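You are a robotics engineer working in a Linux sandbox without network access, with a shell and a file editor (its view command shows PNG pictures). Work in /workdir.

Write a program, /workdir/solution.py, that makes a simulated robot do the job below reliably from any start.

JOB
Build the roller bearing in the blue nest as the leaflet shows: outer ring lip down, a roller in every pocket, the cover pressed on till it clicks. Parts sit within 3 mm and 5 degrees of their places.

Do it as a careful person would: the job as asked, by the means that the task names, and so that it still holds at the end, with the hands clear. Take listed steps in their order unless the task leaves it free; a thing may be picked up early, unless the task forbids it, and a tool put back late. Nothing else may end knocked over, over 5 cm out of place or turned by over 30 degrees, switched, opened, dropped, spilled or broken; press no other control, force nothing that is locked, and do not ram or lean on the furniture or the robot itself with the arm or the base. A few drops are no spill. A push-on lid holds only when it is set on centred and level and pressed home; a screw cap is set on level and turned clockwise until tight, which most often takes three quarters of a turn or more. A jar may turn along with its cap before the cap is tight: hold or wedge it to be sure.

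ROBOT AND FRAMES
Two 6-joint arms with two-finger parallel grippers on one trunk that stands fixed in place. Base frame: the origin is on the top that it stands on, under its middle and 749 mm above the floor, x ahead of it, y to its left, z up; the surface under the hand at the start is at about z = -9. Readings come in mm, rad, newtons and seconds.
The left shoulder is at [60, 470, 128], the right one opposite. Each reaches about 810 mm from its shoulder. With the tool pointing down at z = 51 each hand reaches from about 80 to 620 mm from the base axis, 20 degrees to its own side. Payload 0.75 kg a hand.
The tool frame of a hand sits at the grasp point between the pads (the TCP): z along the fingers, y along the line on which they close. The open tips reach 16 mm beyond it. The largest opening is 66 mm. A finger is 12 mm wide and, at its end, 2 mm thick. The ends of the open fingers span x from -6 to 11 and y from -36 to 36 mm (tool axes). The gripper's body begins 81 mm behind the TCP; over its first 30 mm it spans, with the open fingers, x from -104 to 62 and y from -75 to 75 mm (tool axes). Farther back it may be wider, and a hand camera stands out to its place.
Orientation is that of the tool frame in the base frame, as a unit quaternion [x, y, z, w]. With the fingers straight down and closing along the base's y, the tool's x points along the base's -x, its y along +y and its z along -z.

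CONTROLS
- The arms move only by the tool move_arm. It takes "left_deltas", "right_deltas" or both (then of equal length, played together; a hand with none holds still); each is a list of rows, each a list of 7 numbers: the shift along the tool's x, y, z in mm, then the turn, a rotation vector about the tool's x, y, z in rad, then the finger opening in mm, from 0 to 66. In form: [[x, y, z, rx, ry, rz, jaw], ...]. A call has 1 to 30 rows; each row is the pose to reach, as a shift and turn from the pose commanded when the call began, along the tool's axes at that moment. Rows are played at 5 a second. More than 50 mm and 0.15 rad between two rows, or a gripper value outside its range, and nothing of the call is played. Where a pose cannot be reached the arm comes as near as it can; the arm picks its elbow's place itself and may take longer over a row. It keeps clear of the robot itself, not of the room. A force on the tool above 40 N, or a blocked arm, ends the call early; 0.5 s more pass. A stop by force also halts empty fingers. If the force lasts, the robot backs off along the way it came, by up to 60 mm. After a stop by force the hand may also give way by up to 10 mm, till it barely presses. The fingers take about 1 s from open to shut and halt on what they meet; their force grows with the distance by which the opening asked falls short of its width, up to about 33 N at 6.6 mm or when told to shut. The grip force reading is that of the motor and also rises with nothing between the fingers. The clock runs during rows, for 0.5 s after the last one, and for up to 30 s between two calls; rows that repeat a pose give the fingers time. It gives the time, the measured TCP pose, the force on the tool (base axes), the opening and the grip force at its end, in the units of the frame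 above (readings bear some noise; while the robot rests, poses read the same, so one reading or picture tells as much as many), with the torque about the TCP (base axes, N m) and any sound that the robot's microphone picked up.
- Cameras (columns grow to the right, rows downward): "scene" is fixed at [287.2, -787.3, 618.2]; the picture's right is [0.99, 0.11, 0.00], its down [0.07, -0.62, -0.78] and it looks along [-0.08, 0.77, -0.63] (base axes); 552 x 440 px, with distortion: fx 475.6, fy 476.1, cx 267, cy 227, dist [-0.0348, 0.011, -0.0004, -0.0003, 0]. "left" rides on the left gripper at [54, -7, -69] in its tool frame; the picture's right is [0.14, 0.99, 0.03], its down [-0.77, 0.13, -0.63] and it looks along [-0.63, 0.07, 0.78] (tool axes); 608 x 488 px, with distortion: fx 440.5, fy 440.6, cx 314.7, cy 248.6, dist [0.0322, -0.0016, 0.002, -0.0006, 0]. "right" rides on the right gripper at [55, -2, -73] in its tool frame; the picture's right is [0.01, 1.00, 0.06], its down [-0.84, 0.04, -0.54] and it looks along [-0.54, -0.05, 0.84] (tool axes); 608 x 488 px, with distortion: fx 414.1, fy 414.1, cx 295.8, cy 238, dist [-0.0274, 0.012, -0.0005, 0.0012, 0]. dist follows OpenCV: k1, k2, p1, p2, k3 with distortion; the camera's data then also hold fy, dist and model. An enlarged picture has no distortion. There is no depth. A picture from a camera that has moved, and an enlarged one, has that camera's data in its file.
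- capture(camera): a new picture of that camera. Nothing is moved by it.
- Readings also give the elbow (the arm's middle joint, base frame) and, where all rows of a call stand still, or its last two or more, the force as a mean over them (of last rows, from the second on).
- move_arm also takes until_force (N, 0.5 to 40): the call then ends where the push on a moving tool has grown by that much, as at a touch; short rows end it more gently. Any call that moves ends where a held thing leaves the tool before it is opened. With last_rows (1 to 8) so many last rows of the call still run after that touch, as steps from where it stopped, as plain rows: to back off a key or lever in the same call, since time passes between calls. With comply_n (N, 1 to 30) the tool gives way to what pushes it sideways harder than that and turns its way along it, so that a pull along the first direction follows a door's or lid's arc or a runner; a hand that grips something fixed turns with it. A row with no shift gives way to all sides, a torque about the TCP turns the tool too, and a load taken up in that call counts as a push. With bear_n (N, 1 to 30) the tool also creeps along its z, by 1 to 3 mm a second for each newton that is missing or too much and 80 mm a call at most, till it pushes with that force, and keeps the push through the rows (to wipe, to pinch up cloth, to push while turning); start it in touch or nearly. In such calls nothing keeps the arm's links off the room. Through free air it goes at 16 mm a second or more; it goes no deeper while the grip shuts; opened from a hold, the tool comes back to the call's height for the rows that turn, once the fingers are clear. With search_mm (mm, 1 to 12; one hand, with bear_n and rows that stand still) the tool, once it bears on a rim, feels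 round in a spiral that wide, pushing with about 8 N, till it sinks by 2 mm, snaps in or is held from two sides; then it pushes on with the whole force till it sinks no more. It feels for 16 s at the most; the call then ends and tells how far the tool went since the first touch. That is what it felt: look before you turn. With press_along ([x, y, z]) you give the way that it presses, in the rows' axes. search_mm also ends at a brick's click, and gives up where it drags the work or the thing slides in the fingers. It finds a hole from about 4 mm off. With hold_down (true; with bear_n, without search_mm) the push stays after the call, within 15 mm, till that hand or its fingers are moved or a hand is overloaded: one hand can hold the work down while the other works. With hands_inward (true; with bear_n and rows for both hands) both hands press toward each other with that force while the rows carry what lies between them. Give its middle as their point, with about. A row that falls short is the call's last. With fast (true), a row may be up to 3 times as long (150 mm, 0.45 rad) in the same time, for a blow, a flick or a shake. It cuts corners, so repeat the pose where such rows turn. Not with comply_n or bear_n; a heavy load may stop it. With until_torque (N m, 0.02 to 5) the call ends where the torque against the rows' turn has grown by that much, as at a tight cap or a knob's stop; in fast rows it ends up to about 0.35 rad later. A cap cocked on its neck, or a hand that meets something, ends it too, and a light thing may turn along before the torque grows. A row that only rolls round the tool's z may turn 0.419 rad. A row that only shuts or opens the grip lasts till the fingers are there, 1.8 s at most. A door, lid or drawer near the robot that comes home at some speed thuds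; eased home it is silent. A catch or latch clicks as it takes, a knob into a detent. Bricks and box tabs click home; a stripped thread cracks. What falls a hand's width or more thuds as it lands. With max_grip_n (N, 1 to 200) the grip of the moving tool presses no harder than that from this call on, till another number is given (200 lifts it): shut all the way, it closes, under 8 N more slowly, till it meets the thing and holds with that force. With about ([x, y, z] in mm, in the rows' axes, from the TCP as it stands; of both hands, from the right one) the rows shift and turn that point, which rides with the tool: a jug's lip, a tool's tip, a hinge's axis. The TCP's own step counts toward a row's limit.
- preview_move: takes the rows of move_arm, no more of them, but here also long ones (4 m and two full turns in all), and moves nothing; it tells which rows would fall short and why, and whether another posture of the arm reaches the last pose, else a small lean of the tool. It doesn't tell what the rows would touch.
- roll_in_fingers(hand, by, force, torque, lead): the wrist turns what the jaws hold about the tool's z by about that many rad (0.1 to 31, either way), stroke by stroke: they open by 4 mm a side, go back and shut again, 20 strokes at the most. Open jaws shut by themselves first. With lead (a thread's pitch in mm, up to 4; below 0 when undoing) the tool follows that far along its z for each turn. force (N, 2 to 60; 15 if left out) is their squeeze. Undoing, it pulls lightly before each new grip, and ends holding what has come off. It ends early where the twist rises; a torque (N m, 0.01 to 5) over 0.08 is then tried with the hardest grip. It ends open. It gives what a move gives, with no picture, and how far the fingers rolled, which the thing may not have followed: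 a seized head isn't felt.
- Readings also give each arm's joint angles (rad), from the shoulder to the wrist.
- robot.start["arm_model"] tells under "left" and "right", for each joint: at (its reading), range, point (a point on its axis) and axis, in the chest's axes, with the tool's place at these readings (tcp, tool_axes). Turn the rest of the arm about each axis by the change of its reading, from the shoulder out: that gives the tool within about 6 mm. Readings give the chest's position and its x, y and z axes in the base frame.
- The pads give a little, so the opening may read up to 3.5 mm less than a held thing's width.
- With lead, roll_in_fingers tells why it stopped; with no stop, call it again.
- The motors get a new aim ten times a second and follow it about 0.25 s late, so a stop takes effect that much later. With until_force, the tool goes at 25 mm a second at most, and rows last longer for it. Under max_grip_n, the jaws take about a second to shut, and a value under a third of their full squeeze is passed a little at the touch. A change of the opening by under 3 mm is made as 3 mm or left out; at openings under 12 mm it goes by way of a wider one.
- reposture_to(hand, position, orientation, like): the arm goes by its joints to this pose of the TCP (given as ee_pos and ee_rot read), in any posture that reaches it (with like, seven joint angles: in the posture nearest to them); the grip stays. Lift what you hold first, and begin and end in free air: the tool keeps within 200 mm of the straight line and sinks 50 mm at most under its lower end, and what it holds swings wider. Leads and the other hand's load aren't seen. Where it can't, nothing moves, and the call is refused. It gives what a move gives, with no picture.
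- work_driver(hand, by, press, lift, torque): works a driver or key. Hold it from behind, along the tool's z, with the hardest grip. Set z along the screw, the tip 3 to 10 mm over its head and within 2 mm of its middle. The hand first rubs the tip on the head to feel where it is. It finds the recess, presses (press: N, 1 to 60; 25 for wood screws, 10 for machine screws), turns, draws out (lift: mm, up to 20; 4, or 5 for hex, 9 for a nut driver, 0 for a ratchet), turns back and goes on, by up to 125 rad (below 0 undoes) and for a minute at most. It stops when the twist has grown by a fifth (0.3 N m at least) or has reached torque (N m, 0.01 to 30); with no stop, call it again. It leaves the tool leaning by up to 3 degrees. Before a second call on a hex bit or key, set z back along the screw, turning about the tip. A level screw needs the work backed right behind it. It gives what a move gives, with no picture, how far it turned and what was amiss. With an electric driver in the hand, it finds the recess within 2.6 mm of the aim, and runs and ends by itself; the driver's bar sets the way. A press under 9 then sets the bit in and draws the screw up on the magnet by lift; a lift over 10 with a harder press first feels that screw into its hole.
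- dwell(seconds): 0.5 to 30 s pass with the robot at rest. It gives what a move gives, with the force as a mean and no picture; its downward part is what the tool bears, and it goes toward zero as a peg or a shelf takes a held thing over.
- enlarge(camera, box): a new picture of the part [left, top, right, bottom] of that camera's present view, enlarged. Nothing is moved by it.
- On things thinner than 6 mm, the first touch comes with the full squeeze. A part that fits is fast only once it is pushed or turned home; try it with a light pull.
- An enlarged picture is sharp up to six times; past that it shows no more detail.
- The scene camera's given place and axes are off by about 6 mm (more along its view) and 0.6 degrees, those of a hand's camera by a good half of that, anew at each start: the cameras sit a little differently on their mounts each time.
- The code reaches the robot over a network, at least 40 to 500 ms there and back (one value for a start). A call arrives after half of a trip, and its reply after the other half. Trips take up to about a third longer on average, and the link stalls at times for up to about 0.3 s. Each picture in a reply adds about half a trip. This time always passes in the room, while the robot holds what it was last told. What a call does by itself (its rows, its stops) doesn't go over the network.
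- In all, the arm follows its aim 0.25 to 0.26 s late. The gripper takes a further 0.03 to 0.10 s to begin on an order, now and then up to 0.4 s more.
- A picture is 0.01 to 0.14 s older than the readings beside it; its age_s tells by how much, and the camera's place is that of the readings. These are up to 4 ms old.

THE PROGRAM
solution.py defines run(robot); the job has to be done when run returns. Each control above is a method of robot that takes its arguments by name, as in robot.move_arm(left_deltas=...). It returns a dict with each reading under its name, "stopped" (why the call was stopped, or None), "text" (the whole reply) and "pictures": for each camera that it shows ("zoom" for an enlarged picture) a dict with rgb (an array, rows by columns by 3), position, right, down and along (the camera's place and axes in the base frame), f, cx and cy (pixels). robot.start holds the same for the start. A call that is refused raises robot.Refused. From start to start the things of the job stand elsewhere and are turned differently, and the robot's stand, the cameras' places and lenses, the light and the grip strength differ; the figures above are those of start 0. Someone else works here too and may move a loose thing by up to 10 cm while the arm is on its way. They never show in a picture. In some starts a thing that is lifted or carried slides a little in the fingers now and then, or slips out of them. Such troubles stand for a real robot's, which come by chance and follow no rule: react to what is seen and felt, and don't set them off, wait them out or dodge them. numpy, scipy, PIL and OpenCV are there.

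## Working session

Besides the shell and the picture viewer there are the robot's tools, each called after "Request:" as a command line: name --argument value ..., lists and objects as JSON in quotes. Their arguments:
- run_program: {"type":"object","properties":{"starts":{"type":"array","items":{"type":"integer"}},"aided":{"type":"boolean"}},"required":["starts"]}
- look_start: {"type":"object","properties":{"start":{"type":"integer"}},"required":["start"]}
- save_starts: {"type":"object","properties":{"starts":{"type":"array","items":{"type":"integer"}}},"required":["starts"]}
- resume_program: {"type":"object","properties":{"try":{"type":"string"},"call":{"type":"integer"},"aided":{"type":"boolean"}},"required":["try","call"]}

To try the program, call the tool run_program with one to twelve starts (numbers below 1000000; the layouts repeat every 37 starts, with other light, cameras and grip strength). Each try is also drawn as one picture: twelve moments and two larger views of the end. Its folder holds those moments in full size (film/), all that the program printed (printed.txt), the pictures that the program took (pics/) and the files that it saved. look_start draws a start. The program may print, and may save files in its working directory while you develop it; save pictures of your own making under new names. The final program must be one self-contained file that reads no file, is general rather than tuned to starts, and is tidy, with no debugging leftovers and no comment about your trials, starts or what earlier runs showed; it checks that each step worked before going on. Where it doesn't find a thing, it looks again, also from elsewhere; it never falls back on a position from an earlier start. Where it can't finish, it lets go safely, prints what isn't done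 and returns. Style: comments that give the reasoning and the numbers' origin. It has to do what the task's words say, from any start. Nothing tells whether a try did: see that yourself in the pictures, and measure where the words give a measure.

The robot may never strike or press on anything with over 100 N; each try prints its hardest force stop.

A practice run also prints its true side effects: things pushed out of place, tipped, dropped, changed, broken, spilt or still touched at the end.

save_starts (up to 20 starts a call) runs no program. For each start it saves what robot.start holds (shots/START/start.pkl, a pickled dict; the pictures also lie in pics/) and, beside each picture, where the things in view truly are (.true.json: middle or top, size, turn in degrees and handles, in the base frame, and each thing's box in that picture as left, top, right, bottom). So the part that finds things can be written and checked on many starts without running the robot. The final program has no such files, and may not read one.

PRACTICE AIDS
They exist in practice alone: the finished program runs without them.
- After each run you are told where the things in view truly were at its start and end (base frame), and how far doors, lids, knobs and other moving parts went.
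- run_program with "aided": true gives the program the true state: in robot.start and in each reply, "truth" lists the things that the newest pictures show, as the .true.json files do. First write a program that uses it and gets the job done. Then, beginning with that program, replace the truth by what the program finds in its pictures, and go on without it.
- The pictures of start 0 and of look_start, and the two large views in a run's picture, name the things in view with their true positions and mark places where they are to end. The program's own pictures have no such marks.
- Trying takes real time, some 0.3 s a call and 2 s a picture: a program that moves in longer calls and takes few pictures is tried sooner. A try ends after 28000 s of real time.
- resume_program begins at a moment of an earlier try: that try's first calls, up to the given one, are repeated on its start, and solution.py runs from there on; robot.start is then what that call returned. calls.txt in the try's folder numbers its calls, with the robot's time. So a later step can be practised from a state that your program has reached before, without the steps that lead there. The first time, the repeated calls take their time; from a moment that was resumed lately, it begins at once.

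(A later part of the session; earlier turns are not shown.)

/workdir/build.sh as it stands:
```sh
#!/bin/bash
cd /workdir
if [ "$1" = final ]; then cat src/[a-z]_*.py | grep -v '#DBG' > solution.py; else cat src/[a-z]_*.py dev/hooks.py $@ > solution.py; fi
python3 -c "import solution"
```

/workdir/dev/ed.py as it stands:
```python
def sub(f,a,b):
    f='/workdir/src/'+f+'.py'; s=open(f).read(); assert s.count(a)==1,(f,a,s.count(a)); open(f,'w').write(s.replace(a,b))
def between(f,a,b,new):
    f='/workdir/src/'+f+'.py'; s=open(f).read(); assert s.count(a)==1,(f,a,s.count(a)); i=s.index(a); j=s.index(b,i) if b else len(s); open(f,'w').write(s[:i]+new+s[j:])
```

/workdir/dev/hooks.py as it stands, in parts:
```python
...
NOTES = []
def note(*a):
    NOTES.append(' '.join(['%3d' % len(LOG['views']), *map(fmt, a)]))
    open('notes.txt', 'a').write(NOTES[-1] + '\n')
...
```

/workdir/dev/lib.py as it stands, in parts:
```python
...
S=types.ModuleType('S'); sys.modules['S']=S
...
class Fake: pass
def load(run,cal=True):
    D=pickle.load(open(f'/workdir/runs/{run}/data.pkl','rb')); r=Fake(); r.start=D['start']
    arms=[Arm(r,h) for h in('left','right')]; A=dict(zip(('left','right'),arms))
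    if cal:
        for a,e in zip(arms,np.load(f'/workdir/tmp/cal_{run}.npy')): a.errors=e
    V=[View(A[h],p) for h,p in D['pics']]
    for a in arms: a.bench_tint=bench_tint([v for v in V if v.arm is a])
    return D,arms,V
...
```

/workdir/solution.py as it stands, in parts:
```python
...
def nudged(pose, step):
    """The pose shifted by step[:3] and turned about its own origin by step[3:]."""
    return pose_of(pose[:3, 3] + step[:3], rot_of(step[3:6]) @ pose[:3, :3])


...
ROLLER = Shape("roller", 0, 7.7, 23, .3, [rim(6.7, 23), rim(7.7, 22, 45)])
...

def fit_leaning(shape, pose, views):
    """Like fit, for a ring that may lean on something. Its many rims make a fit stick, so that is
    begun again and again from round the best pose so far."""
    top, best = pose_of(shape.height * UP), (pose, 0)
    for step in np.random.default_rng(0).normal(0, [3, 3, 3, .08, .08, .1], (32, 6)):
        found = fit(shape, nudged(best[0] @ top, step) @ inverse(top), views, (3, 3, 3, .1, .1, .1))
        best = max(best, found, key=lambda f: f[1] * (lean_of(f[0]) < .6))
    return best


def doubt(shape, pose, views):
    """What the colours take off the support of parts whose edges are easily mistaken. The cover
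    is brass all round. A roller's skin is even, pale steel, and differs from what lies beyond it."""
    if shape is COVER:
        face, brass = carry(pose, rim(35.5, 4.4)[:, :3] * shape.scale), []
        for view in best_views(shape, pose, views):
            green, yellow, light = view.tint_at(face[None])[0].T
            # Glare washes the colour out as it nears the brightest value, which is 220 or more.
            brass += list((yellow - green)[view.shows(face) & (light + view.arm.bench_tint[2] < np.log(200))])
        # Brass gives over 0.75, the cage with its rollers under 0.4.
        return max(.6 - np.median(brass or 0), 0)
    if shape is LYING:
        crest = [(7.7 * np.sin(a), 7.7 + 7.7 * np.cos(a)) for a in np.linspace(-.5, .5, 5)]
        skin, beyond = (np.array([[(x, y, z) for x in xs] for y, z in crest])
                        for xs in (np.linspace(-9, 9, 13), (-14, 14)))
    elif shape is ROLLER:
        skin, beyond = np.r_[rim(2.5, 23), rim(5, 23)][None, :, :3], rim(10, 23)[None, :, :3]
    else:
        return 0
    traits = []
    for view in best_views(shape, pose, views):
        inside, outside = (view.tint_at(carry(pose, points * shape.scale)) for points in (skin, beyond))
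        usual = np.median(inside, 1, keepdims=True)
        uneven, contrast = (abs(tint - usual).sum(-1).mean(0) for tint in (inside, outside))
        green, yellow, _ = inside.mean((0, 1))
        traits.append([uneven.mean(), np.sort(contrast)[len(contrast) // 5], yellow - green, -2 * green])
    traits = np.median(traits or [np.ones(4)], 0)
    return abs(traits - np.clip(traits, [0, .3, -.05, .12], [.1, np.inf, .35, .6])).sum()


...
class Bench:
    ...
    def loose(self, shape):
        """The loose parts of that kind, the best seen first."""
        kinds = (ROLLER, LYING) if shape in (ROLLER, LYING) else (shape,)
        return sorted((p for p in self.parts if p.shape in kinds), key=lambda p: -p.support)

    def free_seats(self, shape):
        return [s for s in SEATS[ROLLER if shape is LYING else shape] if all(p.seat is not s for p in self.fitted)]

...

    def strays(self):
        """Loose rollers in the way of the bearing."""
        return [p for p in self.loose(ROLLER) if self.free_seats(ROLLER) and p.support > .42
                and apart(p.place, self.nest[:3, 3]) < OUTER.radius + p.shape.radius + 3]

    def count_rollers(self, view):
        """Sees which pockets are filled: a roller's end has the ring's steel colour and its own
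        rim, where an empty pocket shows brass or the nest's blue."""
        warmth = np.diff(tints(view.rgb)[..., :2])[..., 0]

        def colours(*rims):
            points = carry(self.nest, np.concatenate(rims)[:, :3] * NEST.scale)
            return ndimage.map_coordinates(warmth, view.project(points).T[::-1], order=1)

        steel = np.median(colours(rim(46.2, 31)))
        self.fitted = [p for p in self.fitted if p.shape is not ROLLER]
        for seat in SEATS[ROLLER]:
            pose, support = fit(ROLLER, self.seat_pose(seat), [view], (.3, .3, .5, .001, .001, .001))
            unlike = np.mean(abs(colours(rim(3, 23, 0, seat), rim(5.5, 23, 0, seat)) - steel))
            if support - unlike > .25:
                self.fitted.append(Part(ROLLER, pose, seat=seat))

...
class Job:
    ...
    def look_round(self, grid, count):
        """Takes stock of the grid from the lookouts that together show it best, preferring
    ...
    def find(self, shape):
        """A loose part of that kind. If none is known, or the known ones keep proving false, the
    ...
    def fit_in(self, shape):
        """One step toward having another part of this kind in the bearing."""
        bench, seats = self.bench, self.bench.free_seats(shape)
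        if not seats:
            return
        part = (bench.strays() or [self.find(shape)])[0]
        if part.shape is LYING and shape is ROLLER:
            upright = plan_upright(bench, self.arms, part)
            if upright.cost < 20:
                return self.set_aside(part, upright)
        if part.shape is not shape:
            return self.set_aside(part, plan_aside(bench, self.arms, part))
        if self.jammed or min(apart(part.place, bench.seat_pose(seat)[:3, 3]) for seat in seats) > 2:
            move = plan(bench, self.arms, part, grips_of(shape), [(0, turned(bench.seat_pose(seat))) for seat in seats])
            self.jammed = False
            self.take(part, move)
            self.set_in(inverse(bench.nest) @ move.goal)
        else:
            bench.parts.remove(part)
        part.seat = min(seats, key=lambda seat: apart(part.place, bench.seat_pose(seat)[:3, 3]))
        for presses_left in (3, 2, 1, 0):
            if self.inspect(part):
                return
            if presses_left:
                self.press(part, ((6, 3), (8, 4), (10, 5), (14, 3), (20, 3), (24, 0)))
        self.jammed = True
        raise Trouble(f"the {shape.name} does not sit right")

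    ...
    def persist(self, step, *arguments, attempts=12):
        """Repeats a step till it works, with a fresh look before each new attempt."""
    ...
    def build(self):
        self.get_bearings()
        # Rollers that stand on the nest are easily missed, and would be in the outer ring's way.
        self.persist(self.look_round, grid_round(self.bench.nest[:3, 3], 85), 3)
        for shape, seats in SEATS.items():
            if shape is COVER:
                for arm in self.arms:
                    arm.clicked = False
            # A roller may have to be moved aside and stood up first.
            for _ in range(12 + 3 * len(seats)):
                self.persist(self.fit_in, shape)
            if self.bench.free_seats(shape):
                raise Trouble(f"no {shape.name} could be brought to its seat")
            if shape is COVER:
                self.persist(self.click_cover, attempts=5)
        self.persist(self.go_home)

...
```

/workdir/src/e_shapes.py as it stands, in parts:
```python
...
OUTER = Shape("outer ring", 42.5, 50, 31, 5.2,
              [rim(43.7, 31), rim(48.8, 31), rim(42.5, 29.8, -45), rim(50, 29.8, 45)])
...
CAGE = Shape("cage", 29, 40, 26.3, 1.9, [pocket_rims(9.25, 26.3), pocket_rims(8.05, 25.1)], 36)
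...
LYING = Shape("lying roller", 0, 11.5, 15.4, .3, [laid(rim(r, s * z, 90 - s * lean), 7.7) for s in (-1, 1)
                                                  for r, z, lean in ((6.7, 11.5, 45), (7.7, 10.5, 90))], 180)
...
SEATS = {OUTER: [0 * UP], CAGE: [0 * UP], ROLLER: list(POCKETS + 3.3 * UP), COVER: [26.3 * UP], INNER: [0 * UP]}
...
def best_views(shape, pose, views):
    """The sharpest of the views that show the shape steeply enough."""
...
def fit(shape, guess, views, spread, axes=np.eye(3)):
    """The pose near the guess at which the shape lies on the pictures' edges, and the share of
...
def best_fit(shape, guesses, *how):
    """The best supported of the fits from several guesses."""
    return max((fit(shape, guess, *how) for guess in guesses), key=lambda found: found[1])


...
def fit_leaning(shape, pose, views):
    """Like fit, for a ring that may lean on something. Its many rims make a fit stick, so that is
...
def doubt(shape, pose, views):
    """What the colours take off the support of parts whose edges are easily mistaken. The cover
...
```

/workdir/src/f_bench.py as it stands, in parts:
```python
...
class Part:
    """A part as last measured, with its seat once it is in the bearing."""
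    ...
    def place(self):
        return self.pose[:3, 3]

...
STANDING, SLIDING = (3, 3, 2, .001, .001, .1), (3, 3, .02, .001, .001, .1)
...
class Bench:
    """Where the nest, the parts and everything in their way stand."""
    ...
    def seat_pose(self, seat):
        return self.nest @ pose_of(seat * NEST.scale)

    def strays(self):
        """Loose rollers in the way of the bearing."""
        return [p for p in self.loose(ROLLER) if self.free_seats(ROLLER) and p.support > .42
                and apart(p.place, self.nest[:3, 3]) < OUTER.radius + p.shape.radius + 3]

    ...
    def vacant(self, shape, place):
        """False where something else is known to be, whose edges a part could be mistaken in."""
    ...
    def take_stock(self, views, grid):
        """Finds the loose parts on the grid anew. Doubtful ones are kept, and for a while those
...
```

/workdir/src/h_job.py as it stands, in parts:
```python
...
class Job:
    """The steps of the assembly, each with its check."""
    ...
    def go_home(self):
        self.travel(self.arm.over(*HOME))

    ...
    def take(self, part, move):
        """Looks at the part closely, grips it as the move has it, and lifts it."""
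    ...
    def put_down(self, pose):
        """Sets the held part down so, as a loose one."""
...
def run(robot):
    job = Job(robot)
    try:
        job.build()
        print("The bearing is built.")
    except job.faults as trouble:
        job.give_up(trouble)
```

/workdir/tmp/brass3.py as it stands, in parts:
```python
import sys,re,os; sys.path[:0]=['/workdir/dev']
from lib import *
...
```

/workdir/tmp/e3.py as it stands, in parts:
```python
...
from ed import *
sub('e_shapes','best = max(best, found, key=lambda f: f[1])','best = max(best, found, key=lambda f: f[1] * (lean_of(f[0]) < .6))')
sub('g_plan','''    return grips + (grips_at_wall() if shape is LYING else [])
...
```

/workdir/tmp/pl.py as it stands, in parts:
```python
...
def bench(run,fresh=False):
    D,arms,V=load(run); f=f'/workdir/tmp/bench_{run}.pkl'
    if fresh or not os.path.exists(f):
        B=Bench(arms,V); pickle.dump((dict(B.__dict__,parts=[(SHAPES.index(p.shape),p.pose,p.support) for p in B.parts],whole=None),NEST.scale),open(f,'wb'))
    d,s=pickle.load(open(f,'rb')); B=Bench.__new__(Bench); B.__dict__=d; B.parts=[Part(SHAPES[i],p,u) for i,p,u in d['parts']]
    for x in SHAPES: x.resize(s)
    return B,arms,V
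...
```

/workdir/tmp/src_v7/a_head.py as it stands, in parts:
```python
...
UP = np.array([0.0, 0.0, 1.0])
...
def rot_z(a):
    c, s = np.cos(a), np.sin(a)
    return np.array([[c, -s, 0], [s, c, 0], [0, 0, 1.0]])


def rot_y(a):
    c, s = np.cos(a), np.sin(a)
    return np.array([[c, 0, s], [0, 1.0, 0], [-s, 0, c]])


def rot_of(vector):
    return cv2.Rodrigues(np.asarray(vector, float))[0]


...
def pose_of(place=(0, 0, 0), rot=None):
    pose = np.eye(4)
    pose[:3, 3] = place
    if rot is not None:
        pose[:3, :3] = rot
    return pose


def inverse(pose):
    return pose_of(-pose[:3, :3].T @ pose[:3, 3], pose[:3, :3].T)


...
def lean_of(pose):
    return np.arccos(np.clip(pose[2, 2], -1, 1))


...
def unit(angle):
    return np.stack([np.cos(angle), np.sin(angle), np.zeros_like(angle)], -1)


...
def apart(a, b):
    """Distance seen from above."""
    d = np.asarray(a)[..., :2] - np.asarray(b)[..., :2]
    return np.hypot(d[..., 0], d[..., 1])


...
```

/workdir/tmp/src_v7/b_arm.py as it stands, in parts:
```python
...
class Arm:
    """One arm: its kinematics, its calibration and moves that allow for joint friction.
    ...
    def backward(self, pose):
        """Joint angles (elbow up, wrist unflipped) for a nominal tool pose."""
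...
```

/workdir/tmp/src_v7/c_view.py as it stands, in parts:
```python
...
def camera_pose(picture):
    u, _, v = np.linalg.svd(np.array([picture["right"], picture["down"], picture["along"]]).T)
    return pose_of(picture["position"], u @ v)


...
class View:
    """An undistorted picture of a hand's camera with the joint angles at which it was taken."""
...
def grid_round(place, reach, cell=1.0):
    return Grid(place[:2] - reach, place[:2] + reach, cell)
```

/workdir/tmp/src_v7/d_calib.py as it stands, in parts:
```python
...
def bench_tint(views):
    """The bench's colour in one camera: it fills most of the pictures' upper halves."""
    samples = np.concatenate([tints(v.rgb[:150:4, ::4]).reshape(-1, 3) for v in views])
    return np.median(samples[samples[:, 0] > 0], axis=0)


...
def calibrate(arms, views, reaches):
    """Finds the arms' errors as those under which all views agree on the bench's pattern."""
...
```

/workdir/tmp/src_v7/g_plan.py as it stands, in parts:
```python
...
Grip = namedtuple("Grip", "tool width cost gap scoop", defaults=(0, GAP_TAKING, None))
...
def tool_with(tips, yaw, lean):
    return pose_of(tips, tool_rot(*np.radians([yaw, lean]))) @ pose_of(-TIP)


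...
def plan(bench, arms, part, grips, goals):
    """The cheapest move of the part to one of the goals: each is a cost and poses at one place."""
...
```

```bash
cd /workdir && cat runs/040_start3008/pics/168_right.json; echo; cat runs/040_start3008/pics/174_zoom.json; echo; cat src/d_calib.py src/g_plan.py; cat dev/drops.py dev/resume.py; sed -n 148,164p runs/040_start3008/calls.txt
```

```text
{"position": [186.6, -126.7, 287.4], "right": [-0.9016, 0.4325, -0.008], "down": [0.4275, 0.8935, 0.1373], "along": [0.0665, 0.1202, -0.9905], "f": 420.8, "cx": 310.0, "cy": 247.0, "fy": 420.5, "dist": [-0.0287, 0.012, -0.0016, -0.001, 0], "model": "radial", "age_s": 0.036}
{"position": [116.6, 151.2, 269.6], "right": [0.9792, 0.203, 0.0037], "down": [0.1554, -0.7613, 0.6296], "along": [0.1305, -0.6159, -0.777], "f": 502.9, "cx": 243.6, "cy": 232.5, "age_s": 0.042}

# ---------------------------------------------------------------- calibration

def bench_tint(views):
    """The bench's colour in one camera: it fills most of the pictures' upper halves."""
    samples = np.concatenate([tints(v.rgb[:150:4, ::4]).reshape(-1, 3) for v in views])
    return np.median(samples[samples[:, 0] > 0], axis=0)


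def bench_pattern(view, grid, half):
    """The bench's stains and mottling as this view shows them from above (as bytes, to save
    memory), and which patches of twice half cells it covers."""
    shade = view.from_above(tints(view.rgb, .8)[..., 2], grid)
    seen = np.float32((view.from_above(np.float32(view.bare), grid) > .99) & view.faces(grid, 1.3))
    fine, coarse = (blur(shade * seen, s) / (blur(seen, s) + 1e-6) for s in (1, 5))
    covered = cv2.blur(seen, (2 * half, 2 * half))[::half, ::half] > .7
    return np.int8(127 * np.tanh((fine - coarse) / .04) * seen), covered


def match_bench(views, reach):
    """Pixels of two views that show the same spot of the bench, sought within reach cells."""
    grid, half = Grid((-250, -800), (800, 800), 1.5), 16
    patterns, covered = zip(*(bench_pattern(v, grid, half) for v in views))
    matches = []
    for i, j in zip(*np.triu_indices(len(views), 1)):
        pairs = []
        for row, col in np.argwhere((covered[i] & covered[j])[3:-3, 3:-3]) * half + 3 * half:
            area, patch = (np.float32(patterns[k][row - size:row + size, col - size:col + size])
                           for k, size in ((j, half + reach), (i, half)))
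            score = cv2.matchTemplate(area, patch, cv2.TM_CCORR_NORMED)
            _, best, _, (u, v) = cv2.minMaxLoc(score)
            if best > .6 and 0 < min(u, v) and max(u, v) < 2 * reach:
                pairs.append([col, row, col + u - reach + vertex(*score[v, u - 1:u + 2]),
                              row + v - reach + vertex(*score[v - 1:v + 2, u])])
        if len(pairs) >= 5:
            here, there = np.hsplit(np.array(pairs, float), 2)
            agree = cv2.estimateAffine2D(here.copy(), there.copy(), ransacReprojThreshold=2.5)[1][:, 0] > 0
            if agree.sum() >= 5:
                here, there = (np.pad(grid.place(p[agree]), ((0, 0), (0, 1))) for p in (here, there))
                matches.append((i, j, views[i].project(here), views[j].project(there)))
    return matches


def calibrate(arms, views, reaches):
    """Finds the arms' errors as those under which all views agree on the bench's pattern."""
    size = len(Arm.SPREAD)
    spread = np.diag(np.tile(Arm.SPREAD, 2) ** 2)
    # Both feet stand on one stand, whose height against the bench is known to about 1 cm.
    spread[np.ix_([8, size + 8], [8, size + 8])] += 10 ** 2
    prior = np.linalg.inv(spread)
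    for reach in reaches:
        matches = match_bench(views, reach)
        for tolerance in (20, 10, 5, 2, 1, 1)[0 if reach > 10 else 3:]:
            effects = np.zeros((len(views), 6, 2 * size))
            for view, effect in zip(views, effects):
                for k, change in enumerate(np.eye(size) * 1e-5):
                    moved = view.arm.camera_at(view.q, view.arm.errors + change)
                    effect[:, arms.index(view.arm) * size + k] = step_between(view.pose, moved) / 1e-5
            normal, pull = prior.copy(), prior @ np.concatenate([a.errors for a in arms])
            for i, j, here, there in matches:
                spots = views[i].cast(here)
                miss, slope = views[j].project(spots) - there, views[j].slope(spots)
                ray_i, ray_j = (spots - views[i].eye)[:, None], (spots - views[j].eye)[:, None]
                along = slope - np.sum(slope * ray_i / ray_i[..., 2:], -1, keepdims=True) * UP
                rows = (np.dstack([along, np.cross(ray_i, along)]) @ effects[i]
                        - np.dstack([slope, np.cross(ray_j, slope)]) @ effects[j]).reshape(-1, 2 * size)
                # The patches overlap and recur in many pairs, so each counts as good to 2 px only.
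                weight = np.repeat(1 / (1 + np.sum(miss ** 2, 1) / tolerance ** 2), 2) / 2 ** 2
                normal += rows.T @ (rows * weight[:, None])
                pull += rows.T @ (weight * miss.ravel())
            for arm, step in zip(arms, np.split(np.linalg.solve(normal, pull), 2)):
                arm.errors = arm.errors - step
            for view in views:
                view.place()


# ---------------------------------------------------------------- planning

# Height at which fingers and loads travel: over the finished bearing's 45 mm.
TRAVEL = 60.0
# How far below its top the fingertips take each part (mm).
DEPTHS = {OUTER: 18, CAGE: 8, ROLLER: 8, COVER: 6, INNER: 9, LYING: 11}
# The fingers open by this much more than the part's width, to take it and to let it go.
GAP_TAKING, GAP_LEAVING = 13, 8

# A grip is the tool's pose in the part's frame; with a scoop, the fingers go on from there to that
# pose and take the part along. A move takes the part from one pose to another. Costs only rank
# the choices: 1 stands for a slight drawback, 10 for fingers that all but touch something.
Grip = namedtuple("Grip", "tool width cost gap scoop", defaults=(0, GAP_TAKING, None))
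Move = namedtuple("Move", "cost arm grip start goal")


def tool_with(tips, yaw, lean):
    return pose_of(tips, tool_rot(*np.radians([yaw, lean]))) @ pose_of(-TIP)


def grips_of(shape):
    """Grips astride the part or astride its wall. Leaning extends the reach and avoids things."""
    z, wall = shape.height - DEPTHS[shape], shape.radius - shape.bore
    ways = [(0, 0, 2 * shape.radius, 0)] * int(2 * shape.radius < OPEN)
    if shape.bore:
        ways += [(side * (shape.bore + wall / 2), 0, wall, 2 * len(ways)) for side in (-1, 1)]
    if shape is LYING:
        ways = [(0, 0, shape.height, 0), (0, 90, 2 * shape.radius, 1)]
    grips = [Grip(tool_with((0, y, z), yaw, lean), width, cost + (lean / 13) ** 2)
             for lean in (0, 12, -12, 24, -24, 34) for y, yaw, width, cost in ways]
    if shape is ROLLER:
        # In a tight spot the hand opens less, and takes the roller near the fingers' edge.
        grips += [Grip(tool_with((x, 0, z + 1), 0, lean), 2 * shape.radius, 3 + abs(x) / 2 + (lean / 13) ** 2, 6)
                  for x in (0, -3, 3) for lean in (0, 12, -12, 24, -24)]
    return grips + (grips_at_wall() if shape is LYING else [])


def grips_at_wall():
    """For a roller that lies beside a wall, the hand opens less and is tipped about the roller's
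    axis, up to the 0.4 rad of a finger's wedge. Where no finger fits in between, one is set on
    the roller's far shoulder to scoop it away from the wall."""
    def tipped(place, tip, lean):
        return pose_of(place + UP * LYING.height / 2, rot_of((tip, 0, 0))) @ tool_with(-2.3 * UP, 0, lean)

    grips = []
    for x, lean in product((0, -6, 6), (0, 18, -18)):
        cost = 2 + abs(x) / 3 + (lean / 13) ** 2
        grips += [Grip(tipped((x, 0, 0), tip, lean), LYING.height, cost + 10 * tip ** 2, 6)
                  for tip in (0, .2, -.2, .4, -.4)]
        grips += [Grip(tipped((x, 5 * side, 6), -.42 * side, lean), LYING.height, cost + 5, 6,
                       tipped((x, 10 * side, 0), -.2 * side, lean)) for side in (-1, 1)]
    return grips


def tips_at(tool, z):
    return shifted(tool, UP * (z - carry(tool, TIP)[2]))


def drawn_back(tool):
    """The tool drawn back along the fingers to where its camera sees what it is about to take."""
    z = carry(tool, TIP)[2]
    return shifted(tool, tool[:3, 2] * (max(TRAVEL + 5, z + 35) - z) / tool[2, 2])


def awkwardness(arm, tool, jaws, obstacles):
    """How ill the pose suits: for reach, on the way to it too, and for room round the hand."""
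    strain = arm.strain(tool)
    if np.isinf(strain):
        return strain
    strain = max(strain, arm.strain(tips_at(tool, TRAVEL + 20)), arm.strain(drawn_back(tool)))
    fingers, body = hand_clearance(tool, jaws, obstacles)
    sunk = max(0, *(-carry(tool, finger(side, jaws[1], [0]))[:, 2].min() for side in (-1, 1)))
    return (strain + (max(7 - fingers, 0) / 2) ** 2 + 10 * max(-fingers, 0) + (max(25 - body, 0) / 5) ** 2
            + 2 * sunk ** 2)


def best_turn(arm, grip, gap, poses, obstacles):
    """The least awkward of the part's poses, with its cost."""
    jaws = (grip.width, min(grip.width + gap, OPEN))
    return min(((awkwardness(arm, pose @ grip.tool, jaws, obstacles), pose) for pose in poses),
               key=lambda option: option[0])


def alike(shape, pose):
    """Poses in which the part looks the same."""
    return [pose @ pose_of(rot=rot_z(np.radians(yaw))) for yaw in range(0, 360, shape.period or 9)]


def turned(pose):
    return [nudged(pose, np.r_[0, 0, 0, UP * yaw]) for yaw in np.radians(range(0, 360, 18))]


def plan(bench, arms, part, grips, goals):
    """The cheapest move of the part to one of the goals: each is a cost and poses at one place."""
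    best = Move(np.inf, *[None] * 4)
    here = bench.obstacles(part.place, 240, part)
    places = [poses[0][:3, 3] for _, poses in goals]
    theres = [bench.obstacles(p, 240, part, *bench.fitted * int(apart(p, bench.nest[:3, 3]) < 50)) for p in places]
    for grip in grips:
        for arm in (a for a in arms if grip.cost < best.cost):
            taking, start = best_turn(arm, grip, grip.gap, alike(part.shape, part.pose), here)
            for (extra, poses), place, there in zip(goals, places, theres):
                # The nearer the goal is to the shoulder, the more exactly the arm moves.
                cost = grip.cost + taking + extra + apart(place, arm.shoulder) / 200
                if cost < best.cost:
                    setting, goal = best_turn(arm, grip, GAP_LEAVING, poses, there)
                    if cost + 1.5 * setting < best.cost:
                        best = Move(cost + 1.5 * setting, arm, grip, start, goal)
    return best


def parking_spots(bench, arms, part):
    """Free spots of the bench with their costs: best is where the nest's nearer arm reaches well."""
    reach = apart(bench.spots, min((a.shoulder for a in arms), key=lambda s: apart(s, bench.nest[:3, 3])))
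    room = cKDTree(bench.obstacles(part.place, np.inf, part)[:, :2]).query(bench.spots[:, :2])[0] - part.shape.radius
    costs = ((np.maximum(45 - room, 0) / 15) ** 2 + apart(bench.spots, part.place) / 200
             + ((reach - np.clip(reach, 260, 480)) / 30) ** 2)
    spots = []
    for i in np.argsort(costs):
        if room[i] > 15 and all(apart(bench.spots[i], spot) > 50 for _, spot in spots):
            spots.append((costs[i], bench.spots[i]))
    return spots[:16]


def righting_grip():
    return Grip(tool_with((0, 0, 5), 0, 42), LYING.height)


def plan_aside(bench, arms, part):
    """A move of the part to a free spot of the bench; a lying roller is laid so that it can be
    stood up from there."""
    goals = [(cost, turned(pose_of(spot))) for cost, spot in parking_spots(bench, arms, part)]
    if part.shape is LYING:
        grip = righting_grip()
        nexts = [(cost, *best_turn(arm, grip, GAP_TAKING, poses, bench.obstacles(poses[0][:3, 3], 240, part)))
                 for cost, poses in goals for arm in arms]
        goals = [(cost + then, alike(LYING, pose)) for cost, then, pose in nexts]
    return plan(bench, arms, part, grips_of(part.shape), goals)


def plan_upright(bench, arms, part):
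    """A move that stands a lying roller up: it is taken with the hand leaning one way and set
    down with it leaning the other. The bench leaves room for 78 degrees, and the roller, which
    topples only from 30 degrees on, rights itself for the rest."""
    tilt = rot_y(np.radians(78))
    lowest = np.min(LYING.points @ tilt[2])
    goals = [(cost, turned(pose_of(spot - lowest * UP, tilt))) for cost, spot in parking_spots(bench, arms, part)]
    return plan(bench, arms, part, [righting_grip()], goals)


# practice only: lets parts fall, to exercise the recovery
import inspect
_send = Arm.send
DR = {}
def send(self, aims, **options):
    if not DR:
        DR['rng'] = rng = np.random.default_rng(int(abs(self.robot.start['left_ee_pos'][0]) * 1000 + self.robot.start['pictures']['left']['rgb'].sum()) % 2 ** 31 + SEED)
        DR['todo'] = [list(d) for d in WANT(rng)]
    names = [f.function for f in inspect.stack(0)[:6]]
    stage = 'lift' if 'rise' in names and 'take' in names and 'settle' not in names else 'travel' if 'travel' in names and 'set_in' in names else None
    for d in DR['todo']:
        if self.part and d[0] == self.part.shape.name and d[1] == stage:
            d[2] -= 1
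            if d[2] == 0:
                pts = [carry(self.tool_at(a), self.point) for a in aims]
                k = next(i for i, p in enumerate(pts) if np.linalg.norm(p - pts[-1]) <= d[3])
                note('DROP', d[0], d[1], d[3], pts[k])
                back = inverse(self.forward(self.aim))
                first = max(k - 20, 0)
                if first:
                    _send(self, aims[:first]); back = inverse(self.forward(self.aim))
                some = (aims + aims[-1:] * 4)[first:k + 4]
                rows = [[*map(float, s[:3, 3]), *map(float, turn_of(s[:3, :3])), float(min(self.width + 8, 66) * (i + first >= k - 1))] for i, s in enumerate(back @ self.forward(a) for a in some)]
                self.read(self.robot.move_arm(**{self.hand + '_deltas': rows})); self.aim = some[-1]
                _send(self, [self.aim] * 3)
                return _send(self, [self.aim] * 3)
    return _send(self, aims, **options)
Arm.send = send

import glob as _glob
def _resume(run, upto, doing):
    D = pickle.load(open(f'/workdir/runs/{run}/log.pkl', 'rb'))
    fs = [f for f in sorted(_glob.glob(f'/workdir/runs/{run}/pics/*.png'), key=lambda f: int(f.split('/')[-1].split('_')[0])) if '/000_' not in f]
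    ji = Job.__init__
    def init(self, robot):
        now = dict(robot.start)
        class R:
            start, Refused = D['start'], robot.Refused
            def __getattr__(s, k): return getattr(robot, k)
        ji(self, R())
        now = robot.dwell(seconds=.5)
        for a, e in zip(self.arms, D['errors']):
            a.errors = e; a.read(now); a.aim = a.aim_for(a.q, a.slack)
    def bearings(self):
        A = {a.hand: a for a in self.arms}
        V = []
        for d, f in zip(D['views'][:46], fs):
            V.append(View(A[d['hand']], dict(d['pic'], rgb=cv2.imread(f)[..., ::-1]))); V[-1].width = d['width']; V[-1].arm.sample = V[-1]
        for a in self.arms: a.bench_tint = bench_tint([v for v in V if v.arm is a])
        B = self.bench = Bench(self.arms, V)
        B.nest = D['nest'].copy()
        B.fitted = [Part(sh, B.seat_pose(s), seat=s) for sh in SEATS for s in SEATS[sh]][:upto]
        B.parts = [p for p in B.parts if p.shape.bore and B.free_seats(p.shape)]
        self.arm = min(self.arms, key=lambda a: a.pose[2, 3])
        place = carry(self.arm.pose, TIP)
        if upto >= 2: B.count_rollers(self.look_at_bearing())
        self.look_round(grid_round(place, 165), 6)
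    Job.__init__, Job.get_bearings = init, bearings
148 268.6 s enlarge
149 270.1 s move_arm
150 271.3 s move_arm
151 272.5 s move_arm
152 273.7 s move_arm
153 274.9 s move_arm
154 276.1 s move_arm
155 277.3 s move_arm
156 278.7 s move_arm
157 280.7 s move_arm
158 287.3 s move_arm
159 287.4 s capture
160 289.6 s move_arm
161 290.8 s move_arm
162 292.0 s move_arm
163 293.2 s move_arm
164 294.4 s move_arm
```

```bash
cd /workdir && cat >> dev/lib.py <<'E'
def replay(run):
    """Calibrated views of a try of the final build, from its pictures alone."""
    import json,os
    r=Fake(); r.start=pickle.load(open(f"/workdir/shots/{run.split('start')[1]}/start.pkl",'rb'))
    arms=[Arm(r,h) for h in('left','right')]; A=dict(zip(('left','right'),arms))
    fs={int(f.split('/')[-1].split('_')[0]):f for f in glob.glob(f'/workdir/runs/{run}/pics/*.png') if '/000_' not in f}
    def view(n):
        f=fs[n]; p=dict(json.load(open(f[:-3]+'json')),rgb=cv2.imread(f)[...,::-1]); h=f.split('_')[-1][:-4]
        if h=='zoom':
            h=[x for x in (fs[m].split('_')[-1][:-4] for m in sorted(fs) if m<n) if x!='zoom'][-1]
            c=lambda a:abs(a.backward(camera_pose(p)@inverse(a.mount))[[3,5]]).sum()
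            if min(map(c,arms))<.1: h=min(arms,key=c).hand
        return View(A[h],p)
    V=[view(n) for n in sorted(fs)[:46]]
    for a in arms: a.bench_tint=bench_tint([v for v in V if v.arm is a]); a.sample=[v for v in V if v.arm is a][-1]
    c=f'/workdir/tmp/cal_{run}.npy'
    if not os.path.exists(c): calibrate(arms,V,(24,12,4)); np.save(c,[a.errors for a in arms])
    for a,e in zip(arms,np.load(c)): a.errors=e
    for v in V: v.place()
    return arms,V,view
E
cat > tmp/r3008.py <<'E'
import sys; sys.path[:0]=['/workdir/dev']
from lib import *
arms,V,view=replay('040_start3008')
S.note=note
b=Bench(arms,V); print('nest',b.nest[:3,3])
b.take_stock([view(n) for n in (122,124,127)],grid_round(b.nest[:3,3],85))
p=b.strays()[0]; b.ghosts.append(p.place); b.parts.remove(p); print('--')
b.take_stock([view(n) for n in (135,137,139,141,145,147)],grid_round(p.place,165))
p=b.strays()[0]; b.parts.remove(p); print('--')
m=Bench.measure
def measure(self,shape,guess,views):
    r=m(self,shape,guess,views)
    if apart(r.place,b.nest[:3,3])<60: print('  cand',shape.name,guess[:3,3],r.place,round(r.support,2),'raw',round(fit(shape,r.pose,views,SLIDING)[1],2),'doubt',doubt(shape,r.pose,views),len(best_views(shape,r.pose,views)))
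    return r
Bench.measure=measure
b.take_stock([view(n) for n in (162,164,166,168,172,174)],grid_round(p.place,165))
E
time python3 tmp/r3008.py
```

```text
found outer ring [221.8, 302.74, -0.18] 0.66
found cover [375.99, 270.9, 12.59] 0.78
found cage [202.35, 136.86, -0.25] 0.52
found inner ring [431.57, 6.66, -0.0] 0.73
found roller [164.22, -72.33, -0.0] 0.66
found roller [382.16, -340.81, -0.0] 0.65
found roller [267.86, 47.51, 0.0] 0.64
found roller [465.39, -246.37, -0.0] 0.63
found roller [302.34, -66.65, 11.9] 0.61
found roller [205.38, -262.32, -0.0] 0.59
found roller [320.51, -461.83, 0.0] 0.58
found roller [426.93, -176.16, -0.0] 0.57
found roller [232.49, -481.77, -0.0] 0.55
found roller [406.4, -217.91, 0.0] 0.53
nest [269.92 -60.73  12.33]
found roller [301.96, -66.48, 11.88] 0.77
--
found roller [427.05, -176.19, -0.0] 0.7
found roller [267.79, 47.59, -0.0] 0.68
found roller [273.92, -78.68, 11.46] 0.68
found roller [164.2, -71.93, -0.0] 0.62
--
  cand lying roller [251.92 -37.68  13.  ] [251.32 -38.79  12.33] 0.41 raw 0.4 doubt 0.0 3
  cand lying roller [250.92 -36.68  13.  ] [251.33 -38.74  12.33] 0.42 raw 0.42 doubt 0.0 3
found roller [164.1, -71.88, -0.0] 0.66
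found roller [267.73, 47.71, -0.0] 0.65
found lying roller [251.33, -38.74, 12.33] 0.42
found roller [406.15, -218.46, 0.0] 0.41
real	0m56.037s
user	0m57.597s
sys	0m0.826s
```

```bash
cd /workdir && cat > tmp/r3008b.py <<'E'
import sys; sys.path[:0]=['/workdir/dev']
from lib import *
arms,V,view=replay('040_start3008')
b=Bench(arms,V); S.note=note
b.parts=[p for p in b.parts if p.shape not in(OUTER,CAGE) and p not in b.strays()]
b.fitted=[Part(OUTER,b.nest,seat=SEATS[OUTER][0])]
v=view(230); print(v.arm.hand)
seat=b.seat_pose(SEATS[CAGE][0])
g=[seat@pose_of(z*UP,rot_z(np.radians(y))) for z in range(0,31,3) for y in range(0,36,3)]
p,s=best_fit(CAGE,g,[v],(2,2,2,.03,.03,.1)); print('level',p[:3,3]-seat[:3,3],np.degrees(lean_of(p)),s)
t=time.time(); p,s=fit_leaning(CAGE,p,[v]); print('leaning',p[:3,3]-seat[:3,3],np.degrees(lean_of(p)),s,time.time()-t)
g=[seat@pose_of(40*t*UP,rot_of(t*unit(a))@rot_z(np.radians(y))) for t in (.07,.14,.21) for a in np.radians(np.arange(0,360,30)) for y in range(0,36,6)]
t=time.time(); p,s=best_fit(CAGE,g,[v],(2,2,2,.05,.05,.1)); print('tipped',p[:3,3]-seat[:3,3],np.degrees(lean_of(p)),p[:3,2],s,time.time()-t)
for ns in ((234,237,239,241,243,245),(248,250,252,255,257)):
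    W=[view(n) for n in ns]; print([w.arm.hand for w in W])
    q,s=best_fit(CAGE,g,W,(2,2,2,.05,.05,.1)); print(' tipped',q[:3,3]-seat[:3,3],np.degrees(lean_of(q)),q[:3,2],s,[round(fit(CAGE,q,[w],(1,1,.1,.001,.001,.01))[1],2) for w in W], 'vacant',b.vacant(CAGE,q[:3,3]))
    m=Bench.measure
    def measure(self,shape,guess,views):
        r=m(self,shape,guess,views)
        if apart(r.place,b.nest[:3,3])<30 and shape is CAGE: print('  cand',shape.name,guess[:3,3]-seat[:3,3],r.place-seat[:3,3],round(np.degrees(lean_of(r.pose))),round(r.support,2))
        return r
    Bench.measure=measure
    b.take_stock(W,grid_round(b.nest[:3,3],165 if len(W)==6 else 60)); Bench.measure=m
E
time python3 tmp/r3008b.py
```

```text
left
level [-1.4  -0.25  8.67] 6.853689995799214 0.3793103448275862
leaning [-1.89  2.17  7.81] 10.91826675465956 0.4793103448275862 0.27977824211120605
tipped [-0.72  0.08  5.32] 11.579545544680004 [ 0.1  -0.17  0.98] 0.5344827586206896 1.9030368328094482
['left', 'right', 'right', 'right', 'right', 'right']
 tipped [-1.68  2.25  7.34] 10.642875730519156 [ 0.09 -0.16  0.98] 0.46313603322949115 [np.float64(0.42), np.float64(0.49), np.float64(0.57), np.float64(0.52), np.float64(0.52), np.float64(0.59)] vacant True
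  cand cage [ 1.   -2.    5.67] [ 0.96 -1.96  4.63] 0 0.3
  cand cage [ 1. -2.  6.] [ 1.11 -1.89  4.71] 0 0.29
found roller [164.02, -72.22, 0.0] 0.61
found roller [267.68, 47.5, -0.0] 0.6
['right', 'right', 'right', 'left', 'left']
 tipped [-2.9   2.82  8.29] 12.913659168947355 [ 0.12 -0.19  0.97] 0.7592592592592593 [np.float64(0.78), np.float64(0.78), np.float64(0.73), np.float64(0.79), np.float64(0.87)] vacant True
  cand cage [ 0.   -1.    5.67] [ 0.14 -1.33  5.91] 0 0.25
  cand cage [ 0. -1.  6.] [ 0.12 -1.25  6.04] 0 0.25
real	1m26.437s
user	1m27.197s
sys	0m0.918s
```

View /workdir/runs/040_start3008/pics/248_zoom.png

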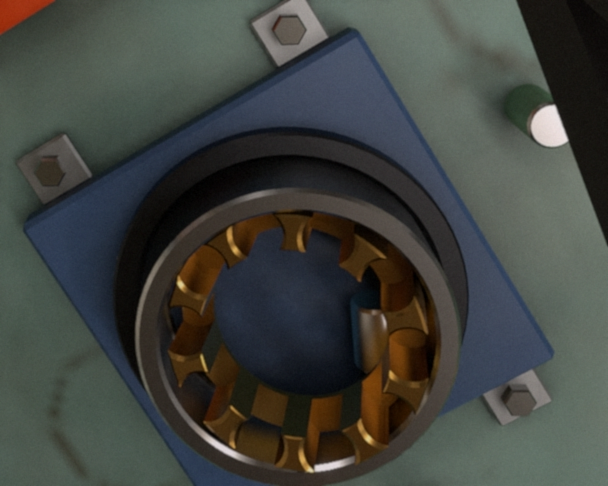

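```bash
cd /workdir && cp -r src tmp/src_v8 && cp solution.py tmp/solution_v8.py && python3 - <<'E'
import sys; sys.path[:0]=['dev']
from ed import *
between('e_shapes','def fit_leaning','def doubt','''def fit_leaning(shape, pose, views):
    """Like fit, for a ring that may lean on something. Its many rims make a fit stick, so that is
    begun with a lean to each side, and then again and again from round the best pose so far."""
    def about_top(start, step):
        return nudged(start @ pose_of(shape.height * UP), step) @ pose_of(-shape.height * UP)

    spread = (3, 3, 3, .1, .1, .1)
    leans = [about_top(pose, np.r_[2 * UP, .2 * way]) for way in unit(np.radians(np.arange(0, 360, 30)))]
    best = best_fit(shape, [pose] + leans, views, spread)
    for step in np.random.default_rng(0).normal(0, [3, 3, 3, .08, .08, .1], (32, 6)):
        found = fit(shape, about_top(best[0], step), views, spread)
        best = max(best, found, key=lambda f: f[1] * (lean_of(f[0]) < .6))
    return best


''')
between('f_bench','    def strays','    def count_rollers','''    def strays(self):
        """What is in the way of the bearing: rollers, and first a ring that leans there, as it may
        lie on one. Once the bearing's own edges can feign a part, doubtful ones do not count."""
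        leaning = [p for p in self.loose(CAGE) + self.loose(OUTER) if lean_of(p.pose) > .1]
        return [p for p in leaning + self.loose(ROLLER)
                if self.free_seats(ROLLER) and (p.support > .42 or not self.fitted)
                and apart(p.place, self.nest[:3, 3]) < OUTER.radius + p.shape.radius + 3]

''')
sub('h_job','''        part = (bench.strays() or [self.find(shape)])[0]
''','''        if shape in (OUTER, CAGE):
            # A roller in the nest is easily missed from afar, and would end up under these.
            self.look_round(grid_round(bench.nest[:3, 3], 85), 3)
        part = (bench.strays() or [self.find(shape)])[0]
''')
sub('h_job','''        if part.shape is not shape:
''','''        if part.shape is not shape or (shape.bore and part in bench.strays()):
''')
sub('h_job','''        # Rollers that stand on the nest are easily missed, and would be in the outer ring's way.
        self.persist(self.look_round, grid_round(self.bench.nest[:3, 3], 85), 3)
''','')
E
time python3 tmp/r3008b.py
```

```text
left
level [-1.4  -0.25  8.67] 6.853689995799214 0.3793103448275862
leaning [-4.03  5.76 12.57] 18.052511476204717 0.4 0.40729665756225586
tipped [-0.72  0.08  5.32] 11.579545544680004 [ 0.1  -0.17  0.98] 0.5344827586206896 2.0119123458862305
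['left', 'right', 'right', 'right', 'right', 'right']
 tipped [-1.68  2.25  7.34] 10.642875730519156 [ 0.09 -0.16  0.98] 0.46313603322949115 [np.float64(0.42), np.float64(0.49), np.float64(0.57), np.float64(0.52), np.float64(0.52), np.float64(0.59)] vacant True
  cand cage [ 1.   -2.    5.67] [ 0.96 -1.96  4.63] 0 0.3
  cand cage [ 1. -2.  6.] [ 1.11 -1.89  4.71] 0 0.29
  cand cage [-2.93  2.72  8.68] [-2.95  2.71  8.67] 13 0.57
  cand cage [-2.93  2.72  8.68] [-2.95  2.7   8.67] 13 0.57
found cage [266.97, -58.03, 21.0] 0.57 tilt 12.88
found roller [164.02, -72.22, 0.0] 0.61
found roller [267.68, 47.5, -0.0] 0.6
['right', 'right', 'right', 'left', 'left']
 tipped [-2.9   2.82  8.29] 12.913659168947355 [ 0.12 -0.19  0.97] 0.7592592592592593 [np.float64(0.78), np.float64(0.78), np.float64(0.73), np.float64(0.79), np.float64(0.87)] vacant False
  cand cage [ 0.   -1.    5.67] [ 0.14 -1.33  5.91] 0 0.25
  cand cage [ 0. -1.  6.] [ 0.12 -1.25  6.04] 0 0.25
  cand cage [-2.99  2.89  8.4 ] [-2.99  2.88  8.4 ] 13 0.8
  cand cage [-2.99  2.89  8.4 ] [-2.99  2.88  8.4 ] 13 0.8
found cage [266.93, -57.85, 20.73] 0.8 tilt 12.93
real	1m23.317s
user	1m24.404s
sys	0m0.834s
```

```bash
cd /workdir && cat > dev/lay.py <<'E'


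# practice only: lays a roller in the nest, and in some tries keeps it unknown till the cage is on it
_bearings = Job.get_bearings
LAY = dict(hide=False)
def bearings(self):
    _bearings(self)
    bench = self.bench
    start = self.arm.robot.start
    rng = np.random.default_rng(int(start['pictures']['left']['rgb'].sum()) % 2 ** 31)
    hide = rng.random() < .5
    def lay():
        part = (bench.strays() or sorted([p for p in bench.loose(ROLLER) if p.support > .5], key=lambda p: apart(p.place, bench.nest[:3, 3])))[0]
        a = rng.uniform(0, 7)
        spot = bench.nest[:3, 3] + (rng.uniform(24, 29) if hide else rng.uniform(15, 41)) * unit(a)
        tilt = rot_y(np.radians(50 * (part.shape is ROLLER)))
        grips = [Grip(tool_with((0, 0, part.shape.height - 8), 0, 24 * (part.shape is ROLLER)), 15.4)]
        poses = [pose_of(spot + 7 * UP * (part.shape is ROLLER) - 14 * unit(y) * (part.shape is ROLLER), rot_z(y) @ tilt) for y in a + np.pi / 2 + np.array([0, np.pi]) + rng.uniform(-.3, .3)]
        move = plan(bench, self.arms, part, grips, [(0, [p]) for p in poses])
        self.take(part, move)
        self.put_down(move.goal)
        bench.parts.remove(part)
        note('LAID', spot - bench.nest[:3, 3], 'hide', hide)
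    self.persist(lay)
    LAY['hide'] = hide
    self.recover()
Job.get_bearings = bearings
_stock = Bench.take_stock
def stock(self, views, grid):
    _stock(self, views, grid)
    if LAY['hide']:
        self.parts = [p for p in self.parts if not (p.shape is LYING and apart(p.place, self.nest[:3, 3]) < 60)]
Bench.take_stock = stock
_inspect = Job.inspect
def inspect_(self, part):
    if part.shape is CAGE: LAY['hide'] = False
    return _inspect(self, part)
Job.inspect = inspect_
_recover = Job.recover
def recover(self):
    if self.bench.fitted: LAY['hide'] = False
    _recover(self)
Job.recover = recover
# stop after the cage
_fit_in = Job.fit_in
def fit_in(self, shape):
    if shape is ROLLER:
        self.go_home()
        raise KeyboardInterrupt
    _fit_in(self, shape)
Job.fit_in = fit_in
_build = Job.build
def build(self):
    try: _build(self)
    except KeyboardInterrupt: print([n for n in NOTES if 'LAID' in n])
Job.build = build
E
./build.sh dev/lay.py
```

```text
(no output)
```

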